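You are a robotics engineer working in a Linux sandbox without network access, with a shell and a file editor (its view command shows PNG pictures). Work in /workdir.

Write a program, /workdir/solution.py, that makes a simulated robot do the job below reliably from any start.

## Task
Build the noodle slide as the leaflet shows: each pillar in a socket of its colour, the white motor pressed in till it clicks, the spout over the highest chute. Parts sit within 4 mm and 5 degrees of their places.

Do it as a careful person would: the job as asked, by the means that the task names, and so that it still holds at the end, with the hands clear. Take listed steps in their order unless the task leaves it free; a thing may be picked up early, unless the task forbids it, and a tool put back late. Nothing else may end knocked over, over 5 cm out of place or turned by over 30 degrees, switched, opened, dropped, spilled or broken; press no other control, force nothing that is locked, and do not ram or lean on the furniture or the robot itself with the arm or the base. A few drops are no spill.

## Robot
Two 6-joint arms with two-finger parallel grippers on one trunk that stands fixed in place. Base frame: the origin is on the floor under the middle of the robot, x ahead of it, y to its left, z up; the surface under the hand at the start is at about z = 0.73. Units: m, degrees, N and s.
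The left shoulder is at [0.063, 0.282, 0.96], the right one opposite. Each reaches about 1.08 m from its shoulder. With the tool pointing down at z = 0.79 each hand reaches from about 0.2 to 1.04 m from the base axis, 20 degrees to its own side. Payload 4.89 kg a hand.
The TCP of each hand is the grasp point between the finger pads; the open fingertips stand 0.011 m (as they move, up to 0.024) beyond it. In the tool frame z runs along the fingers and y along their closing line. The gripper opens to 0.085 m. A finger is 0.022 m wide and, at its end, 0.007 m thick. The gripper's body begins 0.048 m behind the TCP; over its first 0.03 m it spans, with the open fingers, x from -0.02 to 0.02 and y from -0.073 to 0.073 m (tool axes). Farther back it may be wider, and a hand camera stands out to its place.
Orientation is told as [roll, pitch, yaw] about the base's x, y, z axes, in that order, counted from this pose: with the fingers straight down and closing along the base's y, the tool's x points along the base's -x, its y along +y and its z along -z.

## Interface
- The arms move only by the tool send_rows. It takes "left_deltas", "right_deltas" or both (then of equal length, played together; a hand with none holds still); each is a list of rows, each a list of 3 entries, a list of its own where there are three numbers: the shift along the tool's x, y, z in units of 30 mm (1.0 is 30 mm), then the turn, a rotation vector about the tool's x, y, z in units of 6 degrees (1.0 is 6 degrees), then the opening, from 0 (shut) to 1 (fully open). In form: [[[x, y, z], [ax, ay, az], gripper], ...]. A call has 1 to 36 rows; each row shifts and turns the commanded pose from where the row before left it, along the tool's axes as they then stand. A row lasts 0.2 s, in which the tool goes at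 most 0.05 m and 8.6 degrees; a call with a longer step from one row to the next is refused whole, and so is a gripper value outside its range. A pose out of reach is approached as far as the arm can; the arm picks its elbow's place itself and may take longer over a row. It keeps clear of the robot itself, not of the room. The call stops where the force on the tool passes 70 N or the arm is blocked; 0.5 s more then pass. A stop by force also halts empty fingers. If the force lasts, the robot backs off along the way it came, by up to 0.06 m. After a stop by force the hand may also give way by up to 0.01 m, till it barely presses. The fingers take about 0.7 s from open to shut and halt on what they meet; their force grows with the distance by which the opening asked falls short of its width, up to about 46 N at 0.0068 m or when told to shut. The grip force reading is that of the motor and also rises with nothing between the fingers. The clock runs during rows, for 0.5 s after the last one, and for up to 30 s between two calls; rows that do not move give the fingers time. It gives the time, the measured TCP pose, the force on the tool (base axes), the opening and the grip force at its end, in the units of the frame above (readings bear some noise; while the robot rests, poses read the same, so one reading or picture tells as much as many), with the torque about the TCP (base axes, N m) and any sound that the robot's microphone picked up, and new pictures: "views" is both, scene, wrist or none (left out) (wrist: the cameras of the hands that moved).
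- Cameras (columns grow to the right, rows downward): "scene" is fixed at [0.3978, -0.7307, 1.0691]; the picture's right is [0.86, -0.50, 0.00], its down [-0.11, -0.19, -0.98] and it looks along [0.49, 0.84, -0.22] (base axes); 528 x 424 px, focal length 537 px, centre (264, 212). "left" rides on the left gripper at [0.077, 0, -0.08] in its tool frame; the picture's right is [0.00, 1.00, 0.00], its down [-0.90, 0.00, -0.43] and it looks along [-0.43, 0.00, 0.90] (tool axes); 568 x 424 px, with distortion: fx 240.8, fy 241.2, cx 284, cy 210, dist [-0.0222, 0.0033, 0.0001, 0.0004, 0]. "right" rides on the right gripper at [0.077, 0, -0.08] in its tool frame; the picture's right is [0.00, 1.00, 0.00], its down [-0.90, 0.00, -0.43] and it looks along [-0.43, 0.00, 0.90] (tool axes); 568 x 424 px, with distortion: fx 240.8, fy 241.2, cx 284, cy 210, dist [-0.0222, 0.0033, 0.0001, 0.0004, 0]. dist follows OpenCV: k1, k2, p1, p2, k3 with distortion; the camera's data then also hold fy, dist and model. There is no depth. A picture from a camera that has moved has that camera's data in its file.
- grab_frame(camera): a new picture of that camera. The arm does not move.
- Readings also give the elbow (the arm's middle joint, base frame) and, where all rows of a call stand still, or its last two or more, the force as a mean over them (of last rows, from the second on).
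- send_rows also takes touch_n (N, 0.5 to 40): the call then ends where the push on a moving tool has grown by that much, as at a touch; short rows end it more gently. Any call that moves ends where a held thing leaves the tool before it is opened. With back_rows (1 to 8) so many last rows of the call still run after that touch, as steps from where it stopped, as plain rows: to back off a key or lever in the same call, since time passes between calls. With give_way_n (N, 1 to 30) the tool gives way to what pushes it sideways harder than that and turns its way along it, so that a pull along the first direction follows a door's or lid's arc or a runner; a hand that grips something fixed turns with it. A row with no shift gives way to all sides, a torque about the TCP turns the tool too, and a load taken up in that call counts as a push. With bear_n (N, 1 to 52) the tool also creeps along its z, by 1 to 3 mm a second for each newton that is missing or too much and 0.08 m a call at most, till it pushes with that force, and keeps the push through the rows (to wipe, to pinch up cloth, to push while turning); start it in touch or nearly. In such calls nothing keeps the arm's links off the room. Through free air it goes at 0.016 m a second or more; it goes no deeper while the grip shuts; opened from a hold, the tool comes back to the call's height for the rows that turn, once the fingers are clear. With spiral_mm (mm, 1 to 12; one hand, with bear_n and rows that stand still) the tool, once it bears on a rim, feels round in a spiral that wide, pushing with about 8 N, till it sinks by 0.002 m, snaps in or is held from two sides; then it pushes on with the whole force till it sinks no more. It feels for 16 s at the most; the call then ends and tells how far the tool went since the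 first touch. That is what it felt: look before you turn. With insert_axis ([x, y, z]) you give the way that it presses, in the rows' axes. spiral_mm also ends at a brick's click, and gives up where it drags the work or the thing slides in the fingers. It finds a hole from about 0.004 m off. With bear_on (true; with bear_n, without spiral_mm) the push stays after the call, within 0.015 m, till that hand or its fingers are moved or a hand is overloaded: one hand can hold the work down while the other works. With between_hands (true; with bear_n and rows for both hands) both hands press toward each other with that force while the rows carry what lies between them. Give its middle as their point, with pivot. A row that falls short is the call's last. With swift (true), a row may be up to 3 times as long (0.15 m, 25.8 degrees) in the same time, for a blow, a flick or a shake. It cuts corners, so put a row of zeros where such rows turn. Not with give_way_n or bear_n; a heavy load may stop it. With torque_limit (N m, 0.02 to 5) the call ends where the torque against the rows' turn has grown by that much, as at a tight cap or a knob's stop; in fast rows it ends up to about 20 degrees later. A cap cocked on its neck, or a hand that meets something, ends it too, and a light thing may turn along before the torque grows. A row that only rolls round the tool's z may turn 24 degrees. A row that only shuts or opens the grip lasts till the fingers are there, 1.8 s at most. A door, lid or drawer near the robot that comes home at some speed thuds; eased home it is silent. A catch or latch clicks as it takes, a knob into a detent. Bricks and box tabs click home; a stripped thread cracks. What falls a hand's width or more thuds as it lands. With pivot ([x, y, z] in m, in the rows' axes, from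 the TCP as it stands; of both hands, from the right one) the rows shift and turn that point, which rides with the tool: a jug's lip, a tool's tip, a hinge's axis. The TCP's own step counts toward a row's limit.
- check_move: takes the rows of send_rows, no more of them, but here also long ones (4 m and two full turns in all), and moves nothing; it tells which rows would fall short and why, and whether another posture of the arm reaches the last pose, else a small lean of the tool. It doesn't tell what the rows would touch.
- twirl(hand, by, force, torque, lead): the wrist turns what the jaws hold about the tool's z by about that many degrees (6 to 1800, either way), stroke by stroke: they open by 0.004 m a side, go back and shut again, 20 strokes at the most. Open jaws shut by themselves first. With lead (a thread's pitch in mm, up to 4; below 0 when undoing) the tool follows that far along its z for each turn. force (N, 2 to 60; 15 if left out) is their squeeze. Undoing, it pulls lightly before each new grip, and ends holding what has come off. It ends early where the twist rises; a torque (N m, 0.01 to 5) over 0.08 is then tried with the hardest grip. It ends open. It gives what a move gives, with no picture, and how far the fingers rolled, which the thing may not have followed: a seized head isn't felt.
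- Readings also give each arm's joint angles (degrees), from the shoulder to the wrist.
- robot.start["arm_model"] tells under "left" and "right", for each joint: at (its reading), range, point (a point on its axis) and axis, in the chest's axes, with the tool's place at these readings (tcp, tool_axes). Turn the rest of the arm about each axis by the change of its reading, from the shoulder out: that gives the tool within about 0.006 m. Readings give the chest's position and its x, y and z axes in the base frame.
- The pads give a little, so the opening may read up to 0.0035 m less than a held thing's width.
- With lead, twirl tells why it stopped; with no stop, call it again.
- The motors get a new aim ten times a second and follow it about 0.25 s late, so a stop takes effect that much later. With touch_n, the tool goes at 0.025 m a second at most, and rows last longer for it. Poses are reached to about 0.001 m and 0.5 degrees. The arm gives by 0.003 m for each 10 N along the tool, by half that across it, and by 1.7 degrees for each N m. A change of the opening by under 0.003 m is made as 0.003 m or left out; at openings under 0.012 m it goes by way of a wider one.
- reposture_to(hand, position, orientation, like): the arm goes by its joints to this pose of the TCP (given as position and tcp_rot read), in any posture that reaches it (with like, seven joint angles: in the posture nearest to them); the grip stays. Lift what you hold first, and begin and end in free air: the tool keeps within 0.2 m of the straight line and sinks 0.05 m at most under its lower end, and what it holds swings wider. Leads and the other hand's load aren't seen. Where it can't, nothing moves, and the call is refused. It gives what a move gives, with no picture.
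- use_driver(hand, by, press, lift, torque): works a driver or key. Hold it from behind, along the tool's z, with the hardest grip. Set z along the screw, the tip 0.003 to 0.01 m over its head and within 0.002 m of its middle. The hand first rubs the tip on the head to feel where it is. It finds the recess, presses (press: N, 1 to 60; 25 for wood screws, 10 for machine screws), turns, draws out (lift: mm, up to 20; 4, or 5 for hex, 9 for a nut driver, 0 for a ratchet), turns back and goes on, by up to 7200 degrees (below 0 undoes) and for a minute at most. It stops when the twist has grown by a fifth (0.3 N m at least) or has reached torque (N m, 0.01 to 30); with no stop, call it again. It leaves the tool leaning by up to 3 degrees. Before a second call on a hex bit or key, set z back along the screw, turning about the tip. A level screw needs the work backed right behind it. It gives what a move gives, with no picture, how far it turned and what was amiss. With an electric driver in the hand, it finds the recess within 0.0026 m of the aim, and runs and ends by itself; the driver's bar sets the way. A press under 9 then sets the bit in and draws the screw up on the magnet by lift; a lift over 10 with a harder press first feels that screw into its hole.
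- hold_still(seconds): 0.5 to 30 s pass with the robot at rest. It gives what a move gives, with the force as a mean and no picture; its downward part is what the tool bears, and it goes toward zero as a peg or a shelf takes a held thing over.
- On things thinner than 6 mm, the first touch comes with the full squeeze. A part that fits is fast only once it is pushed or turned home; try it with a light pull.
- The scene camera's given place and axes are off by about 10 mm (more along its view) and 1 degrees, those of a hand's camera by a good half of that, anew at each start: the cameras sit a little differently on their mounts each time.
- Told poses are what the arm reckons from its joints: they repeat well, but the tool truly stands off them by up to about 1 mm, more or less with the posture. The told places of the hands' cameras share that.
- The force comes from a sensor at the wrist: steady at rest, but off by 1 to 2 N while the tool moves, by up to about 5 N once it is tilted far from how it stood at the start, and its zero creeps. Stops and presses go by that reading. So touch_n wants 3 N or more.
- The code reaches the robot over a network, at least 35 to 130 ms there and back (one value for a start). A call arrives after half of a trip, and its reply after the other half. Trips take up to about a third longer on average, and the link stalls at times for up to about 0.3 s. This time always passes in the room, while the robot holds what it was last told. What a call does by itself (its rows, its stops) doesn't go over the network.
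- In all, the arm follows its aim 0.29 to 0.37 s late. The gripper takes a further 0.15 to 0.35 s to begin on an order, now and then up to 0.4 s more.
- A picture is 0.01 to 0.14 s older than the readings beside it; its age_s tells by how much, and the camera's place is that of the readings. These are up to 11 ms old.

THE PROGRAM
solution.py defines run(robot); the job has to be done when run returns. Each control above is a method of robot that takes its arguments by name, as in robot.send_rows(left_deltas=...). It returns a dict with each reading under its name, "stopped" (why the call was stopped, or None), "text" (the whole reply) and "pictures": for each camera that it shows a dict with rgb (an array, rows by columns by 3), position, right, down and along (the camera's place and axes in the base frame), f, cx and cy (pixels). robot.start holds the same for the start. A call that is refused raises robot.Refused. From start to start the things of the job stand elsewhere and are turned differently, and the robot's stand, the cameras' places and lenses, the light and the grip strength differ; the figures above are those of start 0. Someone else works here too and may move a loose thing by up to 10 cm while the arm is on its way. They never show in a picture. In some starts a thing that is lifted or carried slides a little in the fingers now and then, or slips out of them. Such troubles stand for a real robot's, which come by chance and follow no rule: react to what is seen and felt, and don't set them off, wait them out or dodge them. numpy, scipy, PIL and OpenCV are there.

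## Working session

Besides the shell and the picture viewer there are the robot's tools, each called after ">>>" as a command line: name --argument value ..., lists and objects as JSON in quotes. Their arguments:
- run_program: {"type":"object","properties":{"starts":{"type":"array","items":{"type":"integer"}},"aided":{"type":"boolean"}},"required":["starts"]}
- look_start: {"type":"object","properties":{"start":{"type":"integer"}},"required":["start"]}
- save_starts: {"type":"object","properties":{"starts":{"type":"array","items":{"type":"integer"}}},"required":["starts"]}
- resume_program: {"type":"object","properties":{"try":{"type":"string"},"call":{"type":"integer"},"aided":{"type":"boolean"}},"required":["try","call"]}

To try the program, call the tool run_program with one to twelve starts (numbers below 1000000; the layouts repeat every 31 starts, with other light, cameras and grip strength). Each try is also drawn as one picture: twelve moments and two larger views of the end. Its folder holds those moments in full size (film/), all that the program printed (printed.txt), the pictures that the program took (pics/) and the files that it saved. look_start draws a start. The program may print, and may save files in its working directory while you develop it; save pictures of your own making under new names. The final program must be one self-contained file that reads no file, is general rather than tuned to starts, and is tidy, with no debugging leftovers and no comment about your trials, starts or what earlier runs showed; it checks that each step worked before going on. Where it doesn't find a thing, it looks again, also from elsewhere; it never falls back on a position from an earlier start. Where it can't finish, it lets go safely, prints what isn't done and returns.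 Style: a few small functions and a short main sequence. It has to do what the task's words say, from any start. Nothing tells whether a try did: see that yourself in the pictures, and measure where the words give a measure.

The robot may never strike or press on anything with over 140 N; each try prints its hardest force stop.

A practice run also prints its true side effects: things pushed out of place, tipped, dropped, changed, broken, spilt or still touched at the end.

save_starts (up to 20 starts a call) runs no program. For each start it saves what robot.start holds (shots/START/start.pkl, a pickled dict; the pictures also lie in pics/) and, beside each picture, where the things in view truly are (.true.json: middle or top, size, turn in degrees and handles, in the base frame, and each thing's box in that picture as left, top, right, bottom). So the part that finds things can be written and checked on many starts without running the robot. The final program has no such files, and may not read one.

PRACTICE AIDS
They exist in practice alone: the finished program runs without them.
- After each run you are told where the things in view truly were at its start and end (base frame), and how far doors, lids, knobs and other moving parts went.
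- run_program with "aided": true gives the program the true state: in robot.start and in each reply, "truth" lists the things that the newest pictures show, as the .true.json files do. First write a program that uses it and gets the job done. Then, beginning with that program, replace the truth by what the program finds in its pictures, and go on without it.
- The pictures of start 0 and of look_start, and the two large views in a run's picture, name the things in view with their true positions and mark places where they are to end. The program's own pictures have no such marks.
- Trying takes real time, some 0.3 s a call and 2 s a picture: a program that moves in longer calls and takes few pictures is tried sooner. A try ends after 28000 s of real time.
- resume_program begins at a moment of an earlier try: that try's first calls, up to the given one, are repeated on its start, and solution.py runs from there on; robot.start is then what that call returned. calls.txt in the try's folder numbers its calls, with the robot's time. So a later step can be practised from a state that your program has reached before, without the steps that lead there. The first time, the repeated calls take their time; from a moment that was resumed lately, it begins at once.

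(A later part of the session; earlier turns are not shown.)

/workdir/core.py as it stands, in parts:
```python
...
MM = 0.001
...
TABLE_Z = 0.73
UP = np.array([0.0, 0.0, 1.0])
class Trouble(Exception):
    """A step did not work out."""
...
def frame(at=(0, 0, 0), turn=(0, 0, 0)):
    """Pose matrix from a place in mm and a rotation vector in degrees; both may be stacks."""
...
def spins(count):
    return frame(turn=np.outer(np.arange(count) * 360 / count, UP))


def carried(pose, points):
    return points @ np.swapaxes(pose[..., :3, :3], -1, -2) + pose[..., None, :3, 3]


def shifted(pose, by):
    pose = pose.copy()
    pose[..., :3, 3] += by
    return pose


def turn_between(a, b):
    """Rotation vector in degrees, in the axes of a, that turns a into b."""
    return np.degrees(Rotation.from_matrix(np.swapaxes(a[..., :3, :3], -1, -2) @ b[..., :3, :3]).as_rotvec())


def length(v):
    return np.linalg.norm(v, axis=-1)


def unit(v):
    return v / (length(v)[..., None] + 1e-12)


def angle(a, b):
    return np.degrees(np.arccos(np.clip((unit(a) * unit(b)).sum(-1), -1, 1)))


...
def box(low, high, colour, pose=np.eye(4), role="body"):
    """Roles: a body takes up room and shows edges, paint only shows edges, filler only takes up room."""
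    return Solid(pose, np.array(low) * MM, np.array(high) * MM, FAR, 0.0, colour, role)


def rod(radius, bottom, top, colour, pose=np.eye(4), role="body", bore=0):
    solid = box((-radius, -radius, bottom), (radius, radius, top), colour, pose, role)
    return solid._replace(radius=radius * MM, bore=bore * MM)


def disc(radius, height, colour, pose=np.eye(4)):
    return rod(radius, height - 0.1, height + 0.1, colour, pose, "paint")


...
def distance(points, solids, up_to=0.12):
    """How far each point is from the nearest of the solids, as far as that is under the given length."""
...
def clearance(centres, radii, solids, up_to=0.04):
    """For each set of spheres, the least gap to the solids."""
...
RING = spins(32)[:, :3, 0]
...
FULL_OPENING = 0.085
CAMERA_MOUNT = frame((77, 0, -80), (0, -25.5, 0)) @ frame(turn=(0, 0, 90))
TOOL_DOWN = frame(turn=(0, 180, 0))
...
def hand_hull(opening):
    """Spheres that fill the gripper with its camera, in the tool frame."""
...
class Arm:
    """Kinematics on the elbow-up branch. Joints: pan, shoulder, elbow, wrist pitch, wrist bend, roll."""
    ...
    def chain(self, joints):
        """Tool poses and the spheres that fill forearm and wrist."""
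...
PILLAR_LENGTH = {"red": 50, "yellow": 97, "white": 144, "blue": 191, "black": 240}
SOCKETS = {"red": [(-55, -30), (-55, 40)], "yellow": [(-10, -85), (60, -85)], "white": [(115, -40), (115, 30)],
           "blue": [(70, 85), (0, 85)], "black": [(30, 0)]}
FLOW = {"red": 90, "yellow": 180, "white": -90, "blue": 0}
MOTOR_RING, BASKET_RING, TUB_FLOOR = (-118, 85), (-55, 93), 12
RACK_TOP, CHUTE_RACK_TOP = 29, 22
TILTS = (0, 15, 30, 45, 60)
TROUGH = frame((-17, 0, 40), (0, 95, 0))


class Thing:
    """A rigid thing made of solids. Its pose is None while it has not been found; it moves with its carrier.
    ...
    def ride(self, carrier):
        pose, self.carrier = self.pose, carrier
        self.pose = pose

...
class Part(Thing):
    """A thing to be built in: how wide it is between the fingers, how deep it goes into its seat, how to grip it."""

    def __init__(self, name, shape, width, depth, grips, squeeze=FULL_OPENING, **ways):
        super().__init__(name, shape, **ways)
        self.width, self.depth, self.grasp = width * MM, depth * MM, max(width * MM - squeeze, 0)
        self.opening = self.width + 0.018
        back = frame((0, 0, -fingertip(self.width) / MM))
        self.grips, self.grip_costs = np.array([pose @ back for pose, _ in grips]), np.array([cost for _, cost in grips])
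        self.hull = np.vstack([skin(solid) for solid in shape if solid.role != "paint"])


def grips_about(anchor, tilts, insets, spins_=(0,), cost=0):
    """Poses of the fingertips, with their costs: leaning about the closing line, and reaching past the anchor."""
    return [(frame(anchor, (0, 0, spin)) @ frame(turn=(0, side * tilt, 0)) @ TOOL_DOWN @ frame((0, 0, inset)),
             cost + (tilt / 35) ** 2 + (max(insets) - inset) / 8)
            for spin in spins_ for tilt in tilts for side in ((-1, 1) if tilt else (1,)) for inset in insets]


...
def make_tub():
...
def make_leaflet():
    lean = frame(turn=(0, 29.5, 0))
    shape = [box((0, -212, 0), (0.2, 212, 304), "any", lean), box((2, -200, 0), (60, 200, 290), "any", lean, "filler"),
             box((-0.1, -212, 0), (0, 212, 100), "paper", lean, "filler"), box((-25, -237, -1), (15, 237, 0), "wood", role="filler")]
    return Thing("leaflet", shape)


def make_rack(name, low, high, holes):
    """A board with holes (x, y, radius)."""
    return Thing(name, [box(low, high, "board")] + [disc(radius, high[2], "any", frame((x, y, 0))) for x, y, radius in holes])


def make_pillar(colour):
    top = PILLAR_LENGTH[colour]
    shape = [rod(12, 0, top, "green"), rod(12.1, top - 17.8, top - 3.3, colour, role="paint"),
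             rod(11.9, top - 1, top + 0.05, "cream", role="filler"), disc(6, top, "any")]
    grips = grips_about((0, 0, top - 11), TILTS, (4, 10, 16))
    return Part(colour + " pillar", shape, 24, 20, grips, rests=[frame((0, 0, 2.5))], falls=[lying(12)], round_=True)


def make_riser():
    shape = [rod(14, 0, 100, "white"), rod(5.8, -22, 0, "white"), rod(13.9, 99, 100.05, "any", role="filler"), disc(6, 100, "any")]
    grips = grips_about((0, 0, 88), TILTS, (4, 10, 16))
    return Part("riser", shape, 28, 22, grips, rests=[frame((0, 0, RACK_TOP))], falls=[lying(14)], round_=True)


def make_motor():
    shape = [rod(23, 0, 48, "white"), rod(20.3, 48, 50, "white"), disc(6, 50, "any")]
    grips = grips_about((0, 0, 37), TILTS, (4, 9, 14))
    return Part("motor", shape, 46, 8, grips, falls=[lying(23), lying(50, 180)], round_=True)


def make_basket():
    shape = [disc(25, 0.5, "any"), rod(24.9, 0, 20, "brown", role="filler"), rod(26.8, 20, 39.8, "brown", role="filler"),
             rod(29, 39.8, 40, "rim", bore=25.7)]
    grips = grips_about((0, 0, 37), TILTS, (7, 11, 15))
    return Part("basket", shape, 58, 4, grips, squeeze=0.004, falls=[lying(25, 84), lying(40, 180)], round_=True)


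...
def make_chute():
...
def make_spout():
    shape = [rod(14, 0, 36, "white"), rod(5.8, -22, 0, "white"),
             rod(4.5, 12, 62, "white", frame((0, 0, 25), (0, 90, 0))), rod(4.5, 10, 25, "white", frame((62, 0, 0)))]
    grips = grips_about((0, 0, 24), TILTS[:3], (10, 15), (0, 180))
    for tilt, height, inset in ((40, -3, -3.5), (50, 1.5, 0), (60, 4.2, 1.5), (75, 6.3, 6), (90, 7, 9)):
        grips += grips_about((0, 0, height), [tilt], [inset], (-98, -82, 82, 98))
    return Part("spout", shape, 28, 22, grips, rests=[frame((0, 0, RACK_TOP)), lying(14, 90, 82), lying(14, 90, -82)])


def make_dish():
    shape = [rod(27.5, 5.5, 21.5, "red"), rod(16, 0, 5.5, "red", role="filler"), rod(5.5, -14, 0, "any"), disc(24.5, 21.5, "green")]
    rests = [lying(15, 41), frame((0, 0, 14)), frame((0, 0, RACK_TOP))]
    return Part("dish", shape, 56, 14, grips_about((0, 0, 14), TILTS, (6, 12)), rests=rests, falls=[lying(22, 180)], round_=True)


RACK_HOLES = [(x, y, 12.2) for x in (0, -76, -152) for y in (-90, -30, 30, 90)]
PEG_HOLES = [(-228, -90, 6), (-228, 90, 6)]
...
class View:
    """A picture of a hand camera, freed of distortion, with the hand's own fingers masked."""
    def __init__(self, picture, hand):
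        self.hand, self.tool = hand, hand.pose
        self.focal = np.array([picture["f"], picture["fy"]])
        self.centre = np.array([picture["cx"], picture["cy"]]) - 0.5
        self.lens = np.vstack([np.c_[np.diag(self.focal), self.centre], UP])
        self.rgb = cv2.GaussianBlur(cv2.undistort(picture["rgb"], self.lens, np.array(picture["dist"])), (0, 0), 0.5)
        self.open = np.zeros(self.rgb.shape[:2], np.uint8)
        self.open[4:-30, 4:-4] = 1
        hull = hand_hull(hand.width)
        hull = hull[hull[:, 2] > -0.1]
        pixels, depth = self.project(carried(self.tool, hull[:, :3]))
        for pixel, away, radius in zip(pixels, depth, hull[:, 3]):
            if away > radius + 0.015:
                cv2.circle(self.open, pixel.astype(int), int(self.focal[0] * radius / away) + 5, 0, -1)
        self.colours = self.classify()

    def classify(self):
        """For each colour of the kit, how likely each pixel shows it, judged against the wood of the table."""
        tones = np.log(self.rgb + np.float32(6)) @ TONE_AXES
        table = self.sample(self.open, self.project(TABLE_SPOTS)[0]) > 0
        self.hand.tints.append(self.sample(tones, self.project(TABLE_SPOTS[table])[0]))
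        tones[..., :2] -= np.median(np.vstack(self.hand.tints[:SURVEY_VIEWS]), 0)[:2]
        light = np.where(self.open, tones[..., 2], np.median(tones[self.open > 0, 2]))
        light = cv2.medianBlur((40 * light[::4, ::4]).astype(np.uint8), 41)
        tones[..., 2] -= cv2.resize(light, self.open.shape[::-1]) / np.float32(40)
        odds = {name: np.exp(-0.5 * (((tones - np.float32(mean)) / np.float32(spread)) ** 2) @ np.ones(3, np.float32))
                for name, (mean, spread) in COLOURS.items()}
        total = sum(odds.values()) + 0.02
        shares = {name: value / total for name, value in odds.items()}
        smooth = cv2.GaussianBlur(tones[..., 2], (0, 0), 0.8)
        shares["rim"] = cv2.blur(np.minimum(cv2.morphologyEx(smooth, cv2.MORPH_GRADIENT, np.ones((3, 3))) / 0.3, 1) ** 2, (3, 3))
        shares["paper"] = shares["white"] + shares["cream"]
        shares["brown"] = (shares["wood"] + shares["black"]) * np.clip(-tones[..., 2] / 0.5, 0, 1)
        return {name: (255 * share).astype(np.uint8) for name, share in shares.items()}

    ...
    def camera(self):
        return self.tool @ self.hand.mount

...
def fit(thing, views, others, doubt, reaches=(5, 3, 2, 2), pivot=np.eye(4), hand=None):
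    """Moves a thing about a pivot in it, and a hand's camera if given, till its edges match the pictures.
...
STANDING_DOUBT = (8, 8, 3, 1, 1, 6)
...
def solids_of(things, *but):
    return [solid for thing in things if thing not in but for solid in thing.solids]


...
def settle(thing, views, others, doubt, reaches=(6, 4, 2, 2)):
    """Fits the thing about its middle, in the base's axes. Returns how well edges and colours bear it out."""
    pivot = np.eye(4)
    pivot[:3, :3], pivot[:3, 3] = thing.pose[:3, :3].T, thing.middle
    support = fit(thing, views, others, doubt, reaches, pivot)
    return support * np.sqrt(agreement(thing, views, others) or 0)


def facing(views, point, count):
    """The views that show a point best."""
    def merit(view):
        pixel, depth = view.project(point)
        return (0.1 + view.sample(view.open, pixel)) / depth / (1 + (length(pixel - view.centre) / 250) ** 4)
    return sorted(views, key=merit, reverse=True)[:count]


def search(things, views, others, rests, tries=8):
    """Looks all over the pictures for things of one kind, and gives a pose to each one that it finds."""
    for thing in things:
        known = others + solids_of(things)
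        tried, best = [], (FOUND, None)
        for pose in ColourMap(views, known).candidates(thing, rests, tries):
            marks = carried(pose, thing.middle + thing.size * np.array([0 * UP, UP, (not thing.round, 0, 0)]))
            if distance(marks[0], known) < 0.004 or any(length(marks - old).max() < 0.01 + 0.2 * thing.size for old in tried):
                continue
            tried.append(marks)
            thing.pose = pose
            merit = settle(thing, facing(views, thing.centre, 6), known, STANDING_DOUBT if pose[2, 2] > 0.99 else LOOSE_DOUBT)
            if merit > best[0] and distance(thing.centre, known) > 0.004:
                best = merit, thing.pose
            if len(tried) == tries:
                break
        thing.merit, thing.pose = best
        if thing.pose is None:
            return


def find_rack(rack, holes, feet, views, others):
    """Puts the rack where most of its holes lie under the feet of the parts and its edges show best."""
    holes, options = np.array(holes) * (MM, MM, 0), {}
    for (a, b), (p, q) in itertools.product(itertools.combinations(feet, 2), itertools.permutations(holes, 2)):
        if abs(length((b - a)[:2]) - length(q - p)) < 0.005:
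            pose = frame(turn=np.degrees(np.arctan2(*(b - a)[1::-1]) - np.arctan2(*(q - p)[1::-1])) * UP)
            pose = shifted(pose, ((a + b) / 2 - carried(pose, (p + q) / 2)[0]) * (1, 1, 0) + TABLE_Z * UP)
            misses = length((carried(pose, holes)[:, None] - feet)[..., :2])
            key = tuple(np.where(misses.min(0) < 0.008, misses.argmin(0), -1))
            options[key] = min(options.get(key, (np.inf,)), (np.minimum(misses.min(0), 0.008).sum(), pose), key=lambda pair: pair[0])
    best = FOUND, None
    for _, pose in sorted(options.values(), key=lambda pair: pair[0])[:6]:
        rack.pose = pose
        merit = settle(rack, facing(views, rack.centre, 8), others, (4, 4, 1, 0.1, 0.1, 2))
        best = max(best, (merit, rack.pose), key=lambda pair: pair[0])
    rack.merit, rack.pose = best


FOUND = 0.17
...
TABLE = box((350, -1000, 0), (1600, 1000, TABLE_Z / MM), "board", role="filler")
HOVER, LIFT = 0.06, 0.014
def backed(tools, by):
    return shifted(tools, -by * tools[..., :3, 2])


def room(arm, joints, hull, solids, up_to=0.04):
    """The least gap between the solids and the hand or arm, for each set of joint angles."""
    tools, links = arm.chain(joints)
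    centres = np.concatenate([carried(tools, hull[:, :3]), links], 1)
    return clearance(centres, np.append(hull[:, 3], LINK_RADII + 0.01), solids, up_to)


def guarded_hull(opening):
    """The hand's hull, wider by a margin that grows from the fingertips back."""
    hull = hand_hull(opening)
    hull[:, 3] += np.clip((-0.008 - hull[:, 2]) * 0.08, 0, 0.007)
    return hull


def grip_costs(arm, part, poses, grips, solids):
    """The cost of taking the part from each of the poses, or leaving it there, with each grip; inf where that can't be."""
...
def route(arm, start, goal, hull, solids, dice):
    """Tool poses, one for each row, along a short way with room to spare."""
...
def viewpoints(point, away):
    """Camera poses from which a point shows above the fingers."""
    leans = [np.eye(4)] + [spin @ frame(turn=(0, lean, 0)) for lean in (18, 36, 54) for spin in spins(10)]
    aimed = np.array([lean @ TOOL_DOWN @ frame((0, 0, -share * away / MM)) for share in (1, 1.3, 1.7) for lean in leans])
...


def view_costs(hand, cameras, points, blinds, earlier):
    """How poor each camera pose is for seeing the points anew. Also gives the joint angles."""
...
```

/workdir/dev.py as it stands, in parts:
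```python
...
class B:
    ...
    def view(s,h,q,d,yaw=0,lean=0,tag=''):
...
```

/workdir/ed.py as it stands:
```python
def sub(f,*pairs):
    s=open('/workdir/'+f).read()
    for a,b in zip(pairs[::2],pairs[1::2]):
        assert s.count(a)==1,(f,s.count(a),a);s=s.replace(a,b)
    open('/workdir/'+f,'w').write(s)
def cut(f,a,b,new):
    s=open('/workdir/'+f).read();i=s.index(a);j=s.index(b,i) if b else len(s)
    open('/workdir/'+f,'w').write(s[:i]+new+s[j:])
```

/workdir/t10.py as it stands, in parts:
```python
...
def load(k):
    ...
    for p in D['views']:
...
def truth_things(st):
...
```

View /workdir/v/a.png

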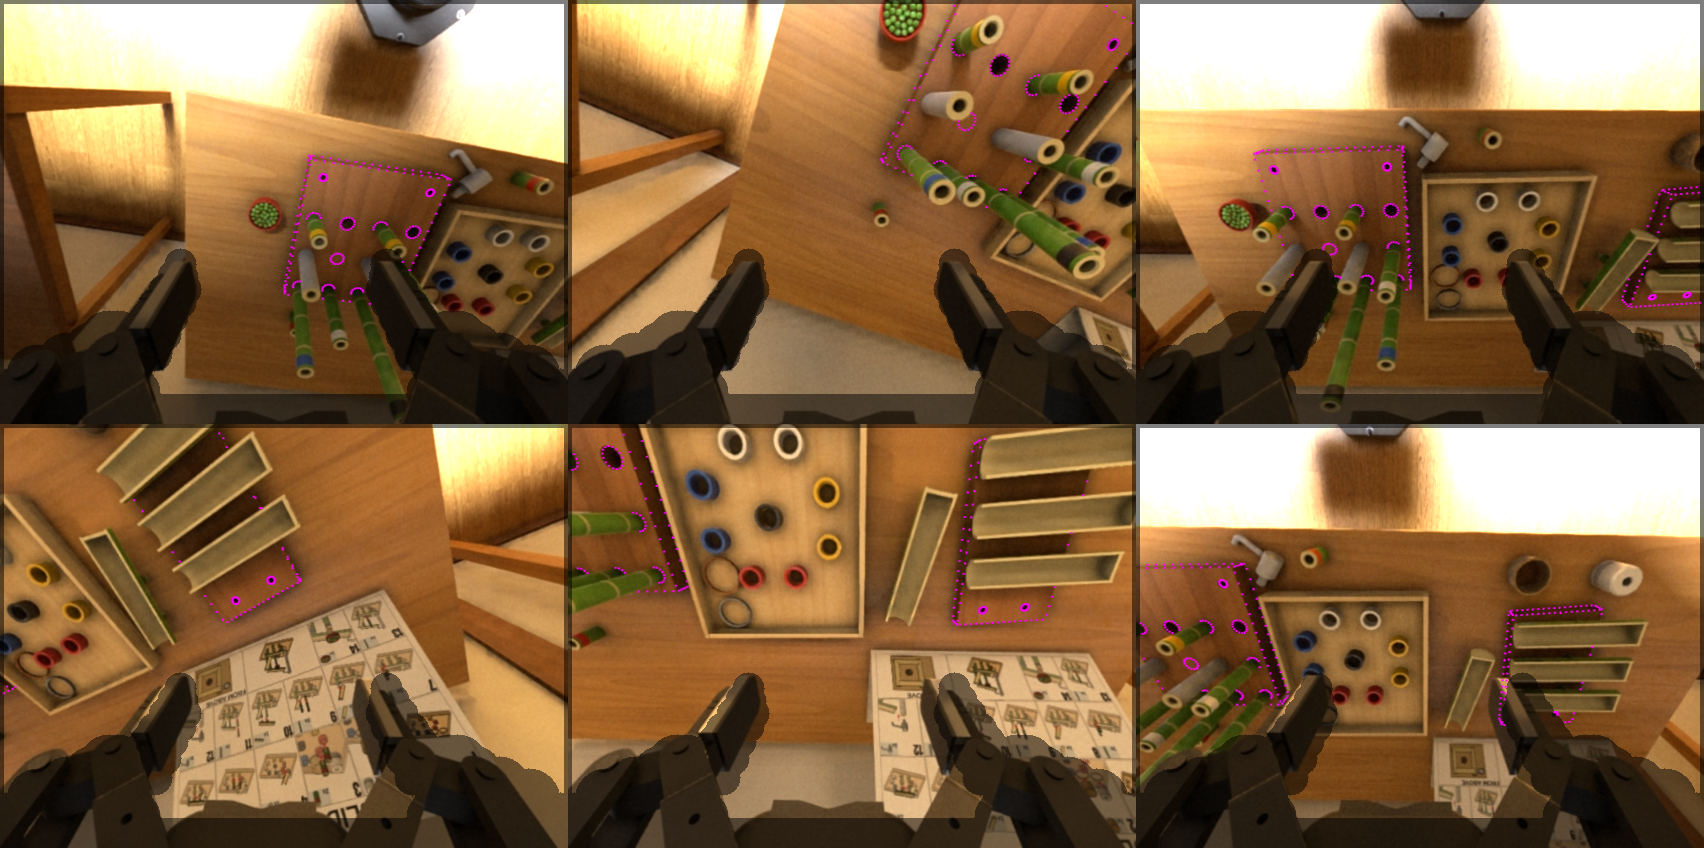

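```bash
cd /workdir; python - <<'E'
from ed import *
cut('src/c_kit.py','RACK_HOLES = ',None,'''def make_kit():
    """The things by kind, in the order in which they are easiest to tell apart."""
    pillars = {colour: [make_pillar(colour) for _ in SOCKETS[colour]] for colour in ("black", "blue", "white", "yellow")}
    return {"tub": [make_tub()], "leaflet": [make_leaflet()], **pillars, "dish": [make_dish()],
            "red": [make_pillar("red"), make_pillar("red")], "chute": [make_chute() for _ in FLOW],
            "riser": [make_riser(), make_riser()], "motor": [make_motor()], "basket": [make_basket()], "spout": [make_spout()]}
''')
sub('src/c_kit.py','RACK_TOP, CHUTE_RACK_TOP = 29, 22\n','''RACK_TOP, CHUTE_RACK_TOP = 29, 22
RACK_HOLES = ([(x, y, 12.2) for x in (0, -152) for y in (-90, -30, 30, 90)]
              + [(-76, 90, 12.2), (-76, 30, 6), (-76, -90, 6), (-228, -90, 6), (-228, 90, 6)])
CHUTE_HOLES = [(x, y, 6) for x in (-105, -35, 35, 105) for y in (-35, 35)]
''','''    return Thing(name, [box(low, high, "board")] + [disc(radius, high[2], "any", frame((x, y, 0))) for x, y, radius in holes])
''','''    rack = Thing(name, [box(low, high, "board")] + [disc(radius, high[2], "any", frame((x, y, 0))) for x, y, radius in holes])
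    rack.holes = [((x, y, high[2]), radius) for x, y, radius in holes]
    return rack
''','grips, squeeze=FULL_OPENING, **ways):','grips, squeeze=FULL_OPENING, peg=False, **ways):',
'        self.opening = self.width + 0.018\n','        self.opening, self.peg = self.width + 0.018, peg\n',
'Part("riser", shape, 28, 22, grips,','Part("riser", shape, 28, 22, grips, peg=True,','Part("spout", shape, 28, 22, grips,','Part("spout", shape, 28, 22, grips, peg=True,','(6, 12)), rests','(6, 12)), peg=True, rests',
'cost + (tilt / 35) ** 2 +','cost + (tilt / 35) ** 2 + (side * tilt == 45) +')
sub('src/e_find.py','def find_rack(rack, holes, feet, views, others):','def find_rack(rack, feet, views, others):','np.array(holes) * (MM, MM, 0), {}','np.array([place for place, _ in rack.holes]) * (MM, MM, 0), {}')
cut('src/d_view.py','        self.open = np.zeros','        self.colours =','''        self.open = self.unhidden(hand_hull(hand.width))
''')
sub('src/d_view.py','    def classify(self):','''    def unhidden(self, hull):
        """Marks the pixels that look past the hand."""
        height, width = self.rgb.shape[:2]
        pixels = np.mgrid[1.5:width:4, 1.5:height:4].T
        rays = unit(np.dstack([(pixels - self.centre) / self.focal, np.ones(pixels.shape[:2])]))
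        hull = hull[hull[:, 0] < 0.04]
        centres = carried(np.linalg.inv(self.hand.mount), hull[:, :3])
        hidden = (rays @ centres.T > np.sqrt(length(centres) ** 2 - (hull[:, 3] + 0.0015) ** 2)).any(-1)
        return np.pad(cv2.resize(np.uint8(~hidden), (width, height))[4:-4, 4:-4], 4)

    def classify(self):''')
E
cat > src/g_hand.py <<'E'


# ---------------------------------------------------------------- moving a hand

class Hand:
    """An arm with its gripper and camera. Its pose is that of the tool."""

    def __init__(self, robot, side):
        self.robot, self.side, self.arm = robot, side, Arm(side, robot.start)
        self.home = frame((450, 600 if side == "left" else -600, 1150)) @ TOOL_DOWN
        self.mount, self.tints = CAMERA_MOUNT, []
        self.opening, self.held, self.clicked = FULL_OPENING, None, False
        self.read(robot.start)

    def read(self, reply):
        self.pose = np.eye(4)
        self.pose[:3, :3] = Rotation.from_euler("xyz", reply[self.side + "_tcp_rot"], degrees=True).as_matrix() @ TOOL_DOWN[:3, :3]
        self.pose[:3, 3] = reply[self.side + "_position"]
        self.width, self.force = reply[self.side + "_width"], np.array(reply[self.side + "_contact_force"])
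        self.clicked |= "snap" in reply["text"] or "click" in reply["text"]

    def picture(self):
        return View(self.robot.grab_frame(camera=self.side)["pictures"][self.side], self)

    def send(self, poses, **options):
        """Leads the tool through the poses, one in each row. Returns why it was stopped, or None."""
        poses = np.array([self.pose, *poses])
        shifts = np.einsum("ni,nij->nj", np.diff(poses[:, :3, 3], axis=0), poses[:-1, :3, :3]) / 0.03
        turns = turn_between(poses[:-1], poses[1:]) / 6
        rows = [[shift, turn, self.opening / FULL_OPENING] for shift, turn in zip(shifts.round(5).tolist(), turns.round(5).tolist())]
        for first in range(0, len(rows), 36):
            try:
                reply = self.robot.send_rows(**{self.side + "_deltas": rows[first:first + 36]}, **options)
            except self.robot.Refused as refusal:
                raise Trouble(f"a move was refused: {refusal}") from refusal
            self.read(reply)
            if reply["stopped"]:
                return reply["stopped"]
        return None

    def follow(self, poses):
        stopped = self.send(poses)
        if stopped or length(self.pose[:3, 3] - poses[-1][:3, 3]) > 0.008:
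            raise Trouble(f"the {self.side} hand did not arrive: {stopped or 'out of reach'}")

    def line(self, goal, step):
        """Poses along the straight way to the goal, and two more to come to rest."""
        shift, turn = goal[:3, 3] - self.pose[:3, 3], turn_between(self.pose, goal)
        count = int(max(length(shift) / step, length(turn) / 4)) + 1
        shares = np.minimum(np.arange(1, count + 3) / count, 1)[:, None]
        return list(shifted(self.pose @ frame(turn=shares * turn), shares * shift))

    def move(self, goal, step=0.015):
        self.follow(self.line(goal, step))

    def feel(self, goal, force, step):
        """Goes straight toward the goal till it pushes with the force. Returns how far short it ended."""
        self.send(self.line(goal, step), touch_n=force)
        return length(goal[:3, 3] - self.pose[:3, 3])

    def bear_down(self, force, rows, **options):
        self.send([self.pose] * rows, bear_n=force, insert_axis=(-self.pose[2, :3]).tolist(), **options)

    def set_fingers(self, opening):
        if abs(opening - self.opening) > 1e-4:
            self.opening = opening
            self.send([self.pose] * 4)

    def hull(self):
        """Spheres that fill the hand and what it holds, in the tool's frame."""
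        hull = guarded_hull(self.width)
        if self.held:
            hull = np.vstack([hull, np.c_[carried(self.held.local, self.held.hull[:, :3]), self.held.hull[:, 3]]])
        return hull

    def let_go(self):
        """Opens the fingers clear of the part and draws them back from it."""
        part, self.held = self.held, None
        part.ride(None)
        self.set_fingers(part.opening)
        self.move(backed(self.pose, HOVER), 0.01)
E
cat > src/h_site.py <<'E'


# ---------------------------------------------------------------- the table and what is known of it

SURE = 0.3
LEVEL_DOUBT = (4, 4, 1, 0, 0, 2)


class Site:
    """The hands and the things, and ways to get about and look at them."""

    def __init__(self, robot):
        self.hands = [Hand(robot, side) for side in ("right", "left")]
        self.kit, self.dice = make_kit(), np.random.default_rng(0)
        self.tub = self.kit["tub"][0]
        self.racks = [make_rack("pillar rack", (-254, -115, 0), (26, 115, RACK_TOP), RACK_HOLES),
                      make_rack("chute rack", (-130, -75, 0), (130, 75, CHUTE_RACK_TOP), CHUTE_HOLES)]
        self.things = [thing for group in self.kit.values() for thing in group] + self.racks
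        self.spots = []

    def solids(self, *but):
        return [TABLE] + solids_of(self.things, *but)

    def obstacles(self, hand, *but):
        other = self.hands[hand is self.hands[0]]
        return self.solids(hand.held, *but) + [rod(130, -30, 500, "any", shifted(np.eye(4), other.home[:3, 3]))]

    def headroom(self):
        """A block that stands for everything that is not found yet."""
        tops = [carried(rest, thing.points)[:, 2].max() for thing in self.things if thing.pose is None for rest in thing.rests]
        return TABLE._replace(high=TABLE.high + max(tops + [0.055]) * UP)

    def travel(self, hand, goal, opening=None):
        """Takes the hand to the goal, with the other hand out of the way."""
        other = self.hands[hand is self.hands[0]]
        if goal is not hand.home and length(other.pose[:3, 3] - other.home[:3, 3]) > 0.02:
            self.travel(other, other.home)
        if opening and opening < hand.opening:
            hand.set_fingers(opening)
        solids, block = self.obstacles(hand), self.headroom()
        if room(hand.arm, hand.arm.joints(np.array([hand.pose, goal])), hand.hull(), [block]).min() > 0:
            solids.append(block)
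        hand.follow(route(hand.arm, hand.pose, goal, hand.hull(), solids, self.dice))
        if opening:
            hand.set_fingers(opening)

    def look(self, hands, points, away, earlier, but=(), ceiling=None):
        """A new picture of the points, from a side that the earlier ones lack; by the first hand that can take it."""
        cameras = viewpoints(points.mean(0), away)
        for hand in hands:
            costs, joints = view_costs(hand, cameras, points, self.solids(hand.held, *but), earlier)
            hull = hand.hull() if hand.held else np.vstack([hand.hull(), guarded_hull(FULL_OPENING)])
            solids = self.obstacles(hand) + [ceiling or self.headroom()]
            order = np.argsort(costs)[:np.isfinite(costs).sum()]
            for batch in np.split(order, range(60, len(order), 60)):
                roomy = batch[room(hand.arm, joints[batch], hull, solids) > 0.015]
                if len(roomy):
                    self.travel(hand, hand.arm.chain(joints[roomy[0]])[0], None if hand.held else FULL_OPENING)
                    return hand.picture()
        raise Trouble("no place to look from")

    def look_at(self, hands, thing, away, earlier):
        low = TABLE._replace(high=TABLE.high + 0.06 * UP)
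        points = carried(thing.pose, thing.points[thing.points @ thing.pose[2, :3] >= thing.middle @ thing.pose[2, :3]][::3])
        return self.look(hands, points, away, earlier, [thing], low)

    def sweep(self, hand, places, away, views):
        for x, y in places:
            if (y > 0.08) == (hand.side == "left"):
                views.append(self.look([hand], (x, y, TABLE_Z + 0.03) + 0.09 * RING[::4], away, views))

    def calibrate(self, hand, views):
        """Finds how the hand's camera really sits, from its pictures of the tub."""
        own = [view for view in views if view.hand is hand]
        return fit(self.tub, own, self.solids(self.tub), (10, 10, 1, 0, 0, 3), (16, 10, 6, 4, 3, 2, 2), hand=hand) > 0.5

    def get_acquainted(self, start):
        """Finds the tub from high up, tunes both cameras on it and then finds everything else."""
        views = [View(start["pictures"][hand.side], hand) for hand in self.hands]
        for hand in self.hands:
            hand.move(shifted(hand.pose, max(1.07 - hand.pose[2, 3], 0) * UP), 0.03)
        for hand in self.hands * 3:
            self.sweep(hand, [(0.75, 0.4), (0.8, 0.12), (0.75, -0.3), (0.8, 0.0)], 0.36, views)
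            if self.tub.pose is None:
                search([self.tub], views, [], self.tub.rests, 4, 0.1)
            if self.tub.pose is not None:
                for _ in range(3):
                    views.append(self.look([hand], carried(self.tub.pose, 0.1 * RING[::4] + 0.04 * UP), 0.3, views))
                hand.tuned = self.calibrate(hand, views)
                if not hand.tuned:
                    hand.mount, self.tub.pose = CAMERA_MOUNT, None
            if self.tub.pose is not None and all(hand.tuned for hand in self.hands):
                break
        else:
            raise Trouble("the tub was not found")
        self.take_stock(views, ("leaflet", "black", "blue", "white"))
        views = self.survey(views)
        for hand in self.hands:
            self.calibrate(hand, views)
        self.spots = [thing.centre * (1, 1, 0) + TABLE_Z * UP for thing in self.things if thing.pose is not None]

    def take_stock(self, views, kinds, fallen=False):
        """Checks the loose things against the pictures, and searches them for those that are not where they were."""
        for kind in kinds:
            for thing in self.kit[kind]:
                if thing.pose is not None and thing.carrier is None:
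                    doubt = LEVEL_DOUBT if thing is self.tub else STANDING_DOUBT
                    thing.merit = settle(thing, facing(views, thing.centre, 6), self.solids(thing), doubt)
                    if thing.merit < SURE:
                        thing.local = None
        for kind in kinds:
            lost = [thing for thing in self.kit[kind] if thing.local is None]
            if lost:
                search(lost, views, self.solids(), lost[0].rests + lost[0].falls * fallen)

    def survey(self, views=(), fallen=False):
        """Looks the whole table over, from new sides each time, until nothing is missing."""
        views = list(views)
        places = [(x, y) for x, ys in ((0.62, (-0.05, -0.38, 0.2, 0.5)), (0.97, (-0.4, -0.08, 0.5, 0.2))) for y in ys]
        for attempt in range(3):
            for hand in sorted(self.hands, key=lambda hand: -length(hand.pose[:3, 3] - hand.home[:3, 3])):
                self.sweep(hand, places, 0.27, views)
            self.take_stock(views, self.kit, fallen or attempt > 0)
            if all(thing.pose is not None for thing in self.things if thing not in self.racks):
                break
        for rack, kinds, feet in zip(self.racks, (("riser", *SOCKETS), ("chute",)), ([0], [-0.035, 0.035])):
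            if rack.pose is None:
                standing = [thing for kind in kinds for thing in self.kit[kind] if thing.pose is not None and thing.carrier is None]
                feet = [carried(thing.pose, np.array([x, 0, 0]))[0] for thing in standing for x in feet]
                find_rack(rack, np.array(feet), views, self.solids())
        return views
E
cat > src/i_work.py <<'E'


# ---------------------------------------------------------------- taking a part and putting it in

class Seat:
    """A place for a part: a point (mm) of one or two things, or of the table, and a way to be turned there."""

    def __init__(self, bases, point, turn=np.eye(4), guide=None, name=""):
        self.bases, self.point, self.turn, self.guide, self.name = bases, np.array(point) * MM, turn, guide, name

    @property
    def pose(self):
        if any(thing.pose is None for thing in self.bases):
            raise Trouble("what it goes on is not found")
        pose = self.turn.copy() if self.guide is None else self.guide.pose @ self.turn
        pose[:3, 3] = np.mean([carried(base.pose, self.point)[0] for base in self.bases] or [self.point], 0)
        return pose

    def goal(self, part):
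        """The seated pose that is nearest to the part's own."""
        pose = self.pose
        if part.round:
            x, y = part.pose[:3, 0] @ pose[:3, :2] + (part.pose[:3, 1] @ pose[:3, 1::-1]) * (1, -1)
            pose = pose @ frame(turn=np.degrees(np.arctan2(y, x)) * UP)
        return pose

    def miss(self, part):
        """How far the part is off this seat, in mm and in degrees."""
        goal = self.goal(part)
        return length(part.centre - carried(goal, part.middle)[0]) / MM, length(turn_between(goal, part.pose))


def stations(site, part, seat):
    """Places where the part may be set down to be taken with another grip: first holes, then the bare table."""
    turns = spins(1 if part.round else 12)
    others = solids_of(site.things, part)
    holes = [([rack], place) for rack in site.racks if rack.pose is not None for place, radius in rack.holes if radius < 7]
    holes += [([post], (0, 0, PILLAR_LENGTH["black"])) for post in site.kit["black"] if post.pose is not None and post.pose[2, 2] > 0.99]
    if part.peg:
        seats = [Seat(bases, place, turn) for bases, place in holes + [(seat.bases, seat.point / MM)] for turn in turns]
        yield [station for station in seats if distance(station.pose[:3, 3] + 0.02 * UP, others) > 0.015]
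    spots = [(a + b) / 2 for a, b in itertools.combinations(site.spots, 2)]
    spots = sorted((spot for spot in spots if distance(spot, others) > part.size + 0.025), key=lambda spot: length(spot[:2] - (0.68, 0.05)))
    spots = [spot for index, spot in enumerate(spots) if all(length(spot - nearer) > 0.04 for nearer in spots[:index])][:6]
    for rests in ([] if part.peg else [np.eye(4)], [rest for rest in part.rests + part.falls if abs(rest[2, 2]) < 0.9]):
        seats = []
        for rest, spot in itertools.product(rests, spots):
            for turn in (turns if rest[2, 2] > 0.99 else spins(8)) @ rest:
                points = part.points @ turn[:3, :3].T
                seats.append(Seat([], (spot - points.mean(0) * (1, 1, 0) - points[:, 2].min() * UP) / MM, turn))
        yield seats


def plan(site, part, seat):
    """The hand, its pose on the part and the place to take the part to: its seat, or a station on the way there."""
    turns = spins(24 if part.round else 1)

    def costs(hand, pose, grips):
        return grip_costs(hand.arm, part, pose @ turns, grips, site.obstacles(hand, part))

    if part.carrier in site.hands:
        takes = [(part.carrier, np.linalg.inv(part.local)[None], np.zeros((1, 1)))]
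    else:
        takes = [(hand, part.grips, costs(hand, part.pose, part.grips) + part.grip_costs) for hand in site.hands]

    def best(takes, target):
        found = np.inf, None, None
        for hand, grips, take in takes:
            for index in np.flatnonzero(np.isfinite(take.min(0)))[None]:
                if len(index):
                    leave = costs(hand, target.pose, grips[index])
                    total = take.min(0)[index] + leave.min(0)
                    pick = total.argmin()
                    if total[pick] < found[0]:
                        tool = target.pose @ turns[leave[:, pick].argmin()] @ grips[index[pick]]
                        found = total[pick], hand, (turns[take[:, index[pick]].argmin()] @ grips[index[pick]], tool, target)
        return found

    cost, hand, way = best(takes, seat)
    if hand:
        return hand, *way
    finals = {hand: costs(hand, seat.pose, part.grips).min(0) + part.grip_costs for hand in site.hands}
    for group in stations(site, part, seat):
        options = [(np.inf, None, None)]
        for station in group:
            cost, hand, way = best(takes, station)
            if hand:
                onward = min((costs(other, station.pose, part.grips) + final).min() for other, final in finals.items())
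                options.append((cost + onward, hand, way))
        cost, hand, way = min(options, key=lambda option: option[0])
        if hand and cost < np.inf:
            return hand, *way
    raise Trouble("no grip reaches both the part and its seat")


def leaflet_steps(site):
    """The parts and their seats, in the leaflet's order."""
    kit, tub = site.kit, site.tub
    steps = [(kit["basket"][0], Seat([tub], (*BASKET_RING, TUB_FLOOR))), (kit["motor"][0], Seat([tub], (*MOTOR_RING, TUB_FLOOR)))]
    for (colour, flow), chute in zip(FLOW.items(), kit["chute"]):
        steps += [(pillar, Seat([tub], (*place, TUB_FLOOR))) for pillar, place in zip(kit[colour], SOCKETS[colour])]
        steps.append((chute, Seat(kit[colour], (0, 0, PILLAR_LENGTH[colour]), frame(turn=flow * UP), tub)))
    lower, upper = kit["riser"]
    return steps + [(lower, Seat(kit["motor"], (0, 0, 50))), (upper, Seat([lower], (0, 0, 100))),
                    (kit["spout"][0], Seat([upper], (0, 0, 100), guide=tub)),
                    (kit["black"][0], Seat([tub], (*SOCKETS["black"][0], TUB_FLOOR))),
                    (kit["dish"][0], Seat(kit["black"], (0, 0, PILLAR_LENGTH["black"])))]
E
python - <<'E'
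from ed import *
sub('src/e_find.py','rests, tries=8):','rests, tries=8, least=0.17):','tried, best = [], (FOUND, None)','tried, best = [], (least, None)')
sub('src/g_hand.py','self.mount, self.tints = CAMERA_MOUNT, []','self.mount, self.tuned, self.tints = CAMERA_MOUNT, False, []')
E
python build.py -
cat > d_sv.py <<'E'
import pickle,time,resource
def run(robot):
    LOG=[];t0=time.time();old=View.__init__
    def init(s,p,h): old(s,p,h);LOG.append(dict(p,hand=h.side,tool=h.pose,width=h.width,tag=''))
    View.__init__=init
    site=Site(robot)
    try: site.get_acquainted(robot.start)
    finally:
        pickle.dump(dict(views=LOG,start={k:v for k,v in robot.start.items() if k!='pictures'},things=[(t.name,t.pose) for t in site.things],mounts={h.side:h.mount for h in site.hands}),open('survey2.pkl','wb'))
    print(len(LOG),*[f"{t.name[:3]}{int(getattr(t,'merit',0)*100) if t.pose is not None else '--'}" for t in site.things],'cpu',round(time.process_time()),'real',round(time.time()-t0),'MB',resource.getrusage(0).ru_maxrss//1024)
E
cat > mock.py <<'E'
"""kinematic stand-in for planning tests"""
from core import *
import pickle,time,sys
np.set_printoptions(precision=2,suppress=True,linewidth=170)
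class Mock:
    class Refused(Exception): pass
    def __init__(s,k): s.start=pickle.load(open(f'/workdir/shots/{k}/start.pkl','rb'))
def setup(k,things):
    site=Site(Mock(k));pool={}
    for n,p in things: pool.setdefault(n,[]).append(p)
    for t in site.things: t.pose=pool[t.name].pop(0)
    site.spots=[t.centre*(1,1,0)+TABLE_Z*UP for t in site.things if t.pose is not None]
    return site
def dry(site,verbose=False):
    out=[]
    for part,seat in leaflet_steps(site):
        t0=time.time();o=''
        for n in range(3):
            try: hand,grip,tool,target=plan(site,part,seat)
            except Trouble as e: o+='FAIL';part.pose=seat.pose;break
            a=part.pose@grip;tilt=lambda T:round(angle(T[:3,2],-UP))
            o+=f'{hand.side[0]}{tilt(a)}/{tilt(tool)}'+('' if target is seat else '>'+(target.bases[0].name[:7] if target.bases else 'table')+'>')
            if verbose:
                hand.pose=shifted(a,(part.depth+LIFT)*UP);part.pose=hand.pose@np.linalg.inv(grip);hand.held=part;part.ride(hand);hand.width=part.width
                try: P=route(hand.arm,hand.pose,shifted(tool,(part.depth+LIFT)*UP),hand.hull(),site.obstacles(hand),site.dice);o+=f'[{len(P)}]'
                except Trouble: o+='[NOWAY]'
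                hand.held=None;part.ride(None)
            part.pose=tool@np.linalg.inv(grip)
            if target is seat: break
        dt=time.time()-t0
        out.append(part.name[:3]+':'+o+(f'({dt:.0f}s)' if dt>2.5 else ''))
    return out
E
cat > t16.py <<'E'
from mock import *
from t10 import truth_things,survey
for t in Site(Mock(0)).things:
    if isinstance(t,Part) and t.name[:3] not in('blu','whi','yel','bla'):
        g=[clearance(carried(backed(t.grips,b),guarded_hull(t.opening)[:,:3]),guarded_hull(t.opening)[:,3],t.shape) for b in(0,.02,.04)]
        h=hand_hull(t.width);h=h[h[:,2]<-.02];g.append(clearance(carried(t.grips,h[:,:3]),h[:,3],t.shape))
        g=np.min(g,0);print(t.name,len(g),(g*1e3).round().astype(int) if g.min()<.002 else g.min().round(4))
for k in map(int,sys.argv[1:]):
    L=pickle.load(open(f'v/lay{k}.pkl','rb'));TT=truth_things(survey(k)['start'])
    th=[(t.name,t.pose) for t in TT]+[({'rack':'pillar rack','crack':'chute rack'}.get(n,n),p) for n,p in L if n not in {t.name for t in TT}]
    t0=time.time();print(k,*dry(setup(k,th),True),round(time.time()-t0),flush=True)
E
python t16.py 0 4 30
```

```text
dish 18 0.0085
red pillar 27 0.008
red pillar 27 0.008
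chute 84 [  8   8   8   8   8   8   8   8   8   8   8   5   8   8   8   8   8   8   8   8   8   8   8   8   1  -4   8   5   8   8   8   8   8   8   8   8   8   8   1  -4   8   8
   8   8   8   8   8   8   8   8   8   8   8   8   5   1   8   8   8   8   8   8   8   7   8   8 -21 -25   8   8   8   8   8   8   8   8   8   8   8   8   8   8   5   1]
chute 84 [  8   8   8   8   8   8   8   8   8   8   8   5   8   8   8   8   8   8   8   8   8   8   8   8   1  -4   8   5   8   8   8   8   8   8   8   8   8   8   1  -4   8   8
   8   8   8   8   8   8   8   8   8   8   8   8   5   1   8   8   8   8   8   8   8   7   8   8 -21 -25   8   8   8   8   8   8   8   8   8   8   8   8   8   8   5   1]
chute 84 [  8   8   8   8   8   8   8   8   8   8   8   5   8   8   8   8   8   8   8   8   8   8   8   8   1  -4   8   5   8   8   8   8   8   8   8   8   8   8   1  -4   8   8
   8   8   8   8   8   8   8   8   8   8   8   8   5   1   8   8   8   8   8   8   8   7   8   8 -21 -25   8   8   8   8   8   8   8   8   8   8   8   8   8   8   5   1]
chute 84 [  8   8   8   8   8   8   8   8   8   8   8   5   8   8   8   8   8   8   8   8   8   8   8   8   1  -4   8   5   8   8   8   8   8   8   8   8   8   8   1  -4   8   8
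   8   8   8   8   8   8   8   8   8   8   8   8   5   1   8   8   8   8   8   8   8   7   8   8 -21 -25   8   8   8   8   8   8   8   8   8   8   8   8   8   8   5   1]
riser 27 0.008
riser 27 0.008
motor 27 0.008
basket 27 0.008
spout 60 [ 8  8  8  8  8  8  8  8  8  8  8  8  8  8  8  8  8  8  8  8 -2  4  4 -2  4 -2 -2  4 -1  3  3 -1  3 -1 -1  3 -1  3  3 -1  3 -1 -1  3  0  2  2  0  2  0  0  2  1  1  1  1
  1  1  1  1]
0 bas:l0/0[24] mot:l1/0[15] red:r15/15[31] red:r15/15[29] chu:l0/0[33] yel:l0/0[16] yel:l15/15[24] chu:l0/0[20] whi:l15/15[26] whi:l45/45[28] chu:l15/15[19] blu:l30/30[25] blu:r30/30[34] chu:l0/0[26] ris:l30/30[22] ris:r15/15[23] spo:l40/50[25] bla:r30/30[22] dis:l15/15[24] 12
4 bas:l15/15[25] mot:l16/15[26] red:r15/15[28] red:l0/0[20] chu:l0/0[22] yel:r15/15[20] yel:r0/0[19] chu:l0/0[35] whi:r0/0[14] whi:r15/15[23] chu:l15/15[21] blu:l45/45[31] blu:r45/45[31] chu:FAIL ris:l30/30[32] ris:r60/60[30] spo:l16/15>riser>[26]l50/50[28](7s) bla:r30/30[24] dis:r30/30[23] 18
30 bas:r30/30[20] mot:l31/30[22] red:FAIL red:r30/30[18] chu:l0/0[22] yel:r0/0[22] yel:r0/0[18] chu:l0/0[35] whi:r0/0[14] whi:r15/15[27] chu:l30/30[23] blu:r30/30[39] blu:r30/30[31] chu:FAIL ris:r45/45[29] ris:r45/45[32] spo:FAIL(3s) bla:r15/15[24] dis:r14/15[23] 13
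```

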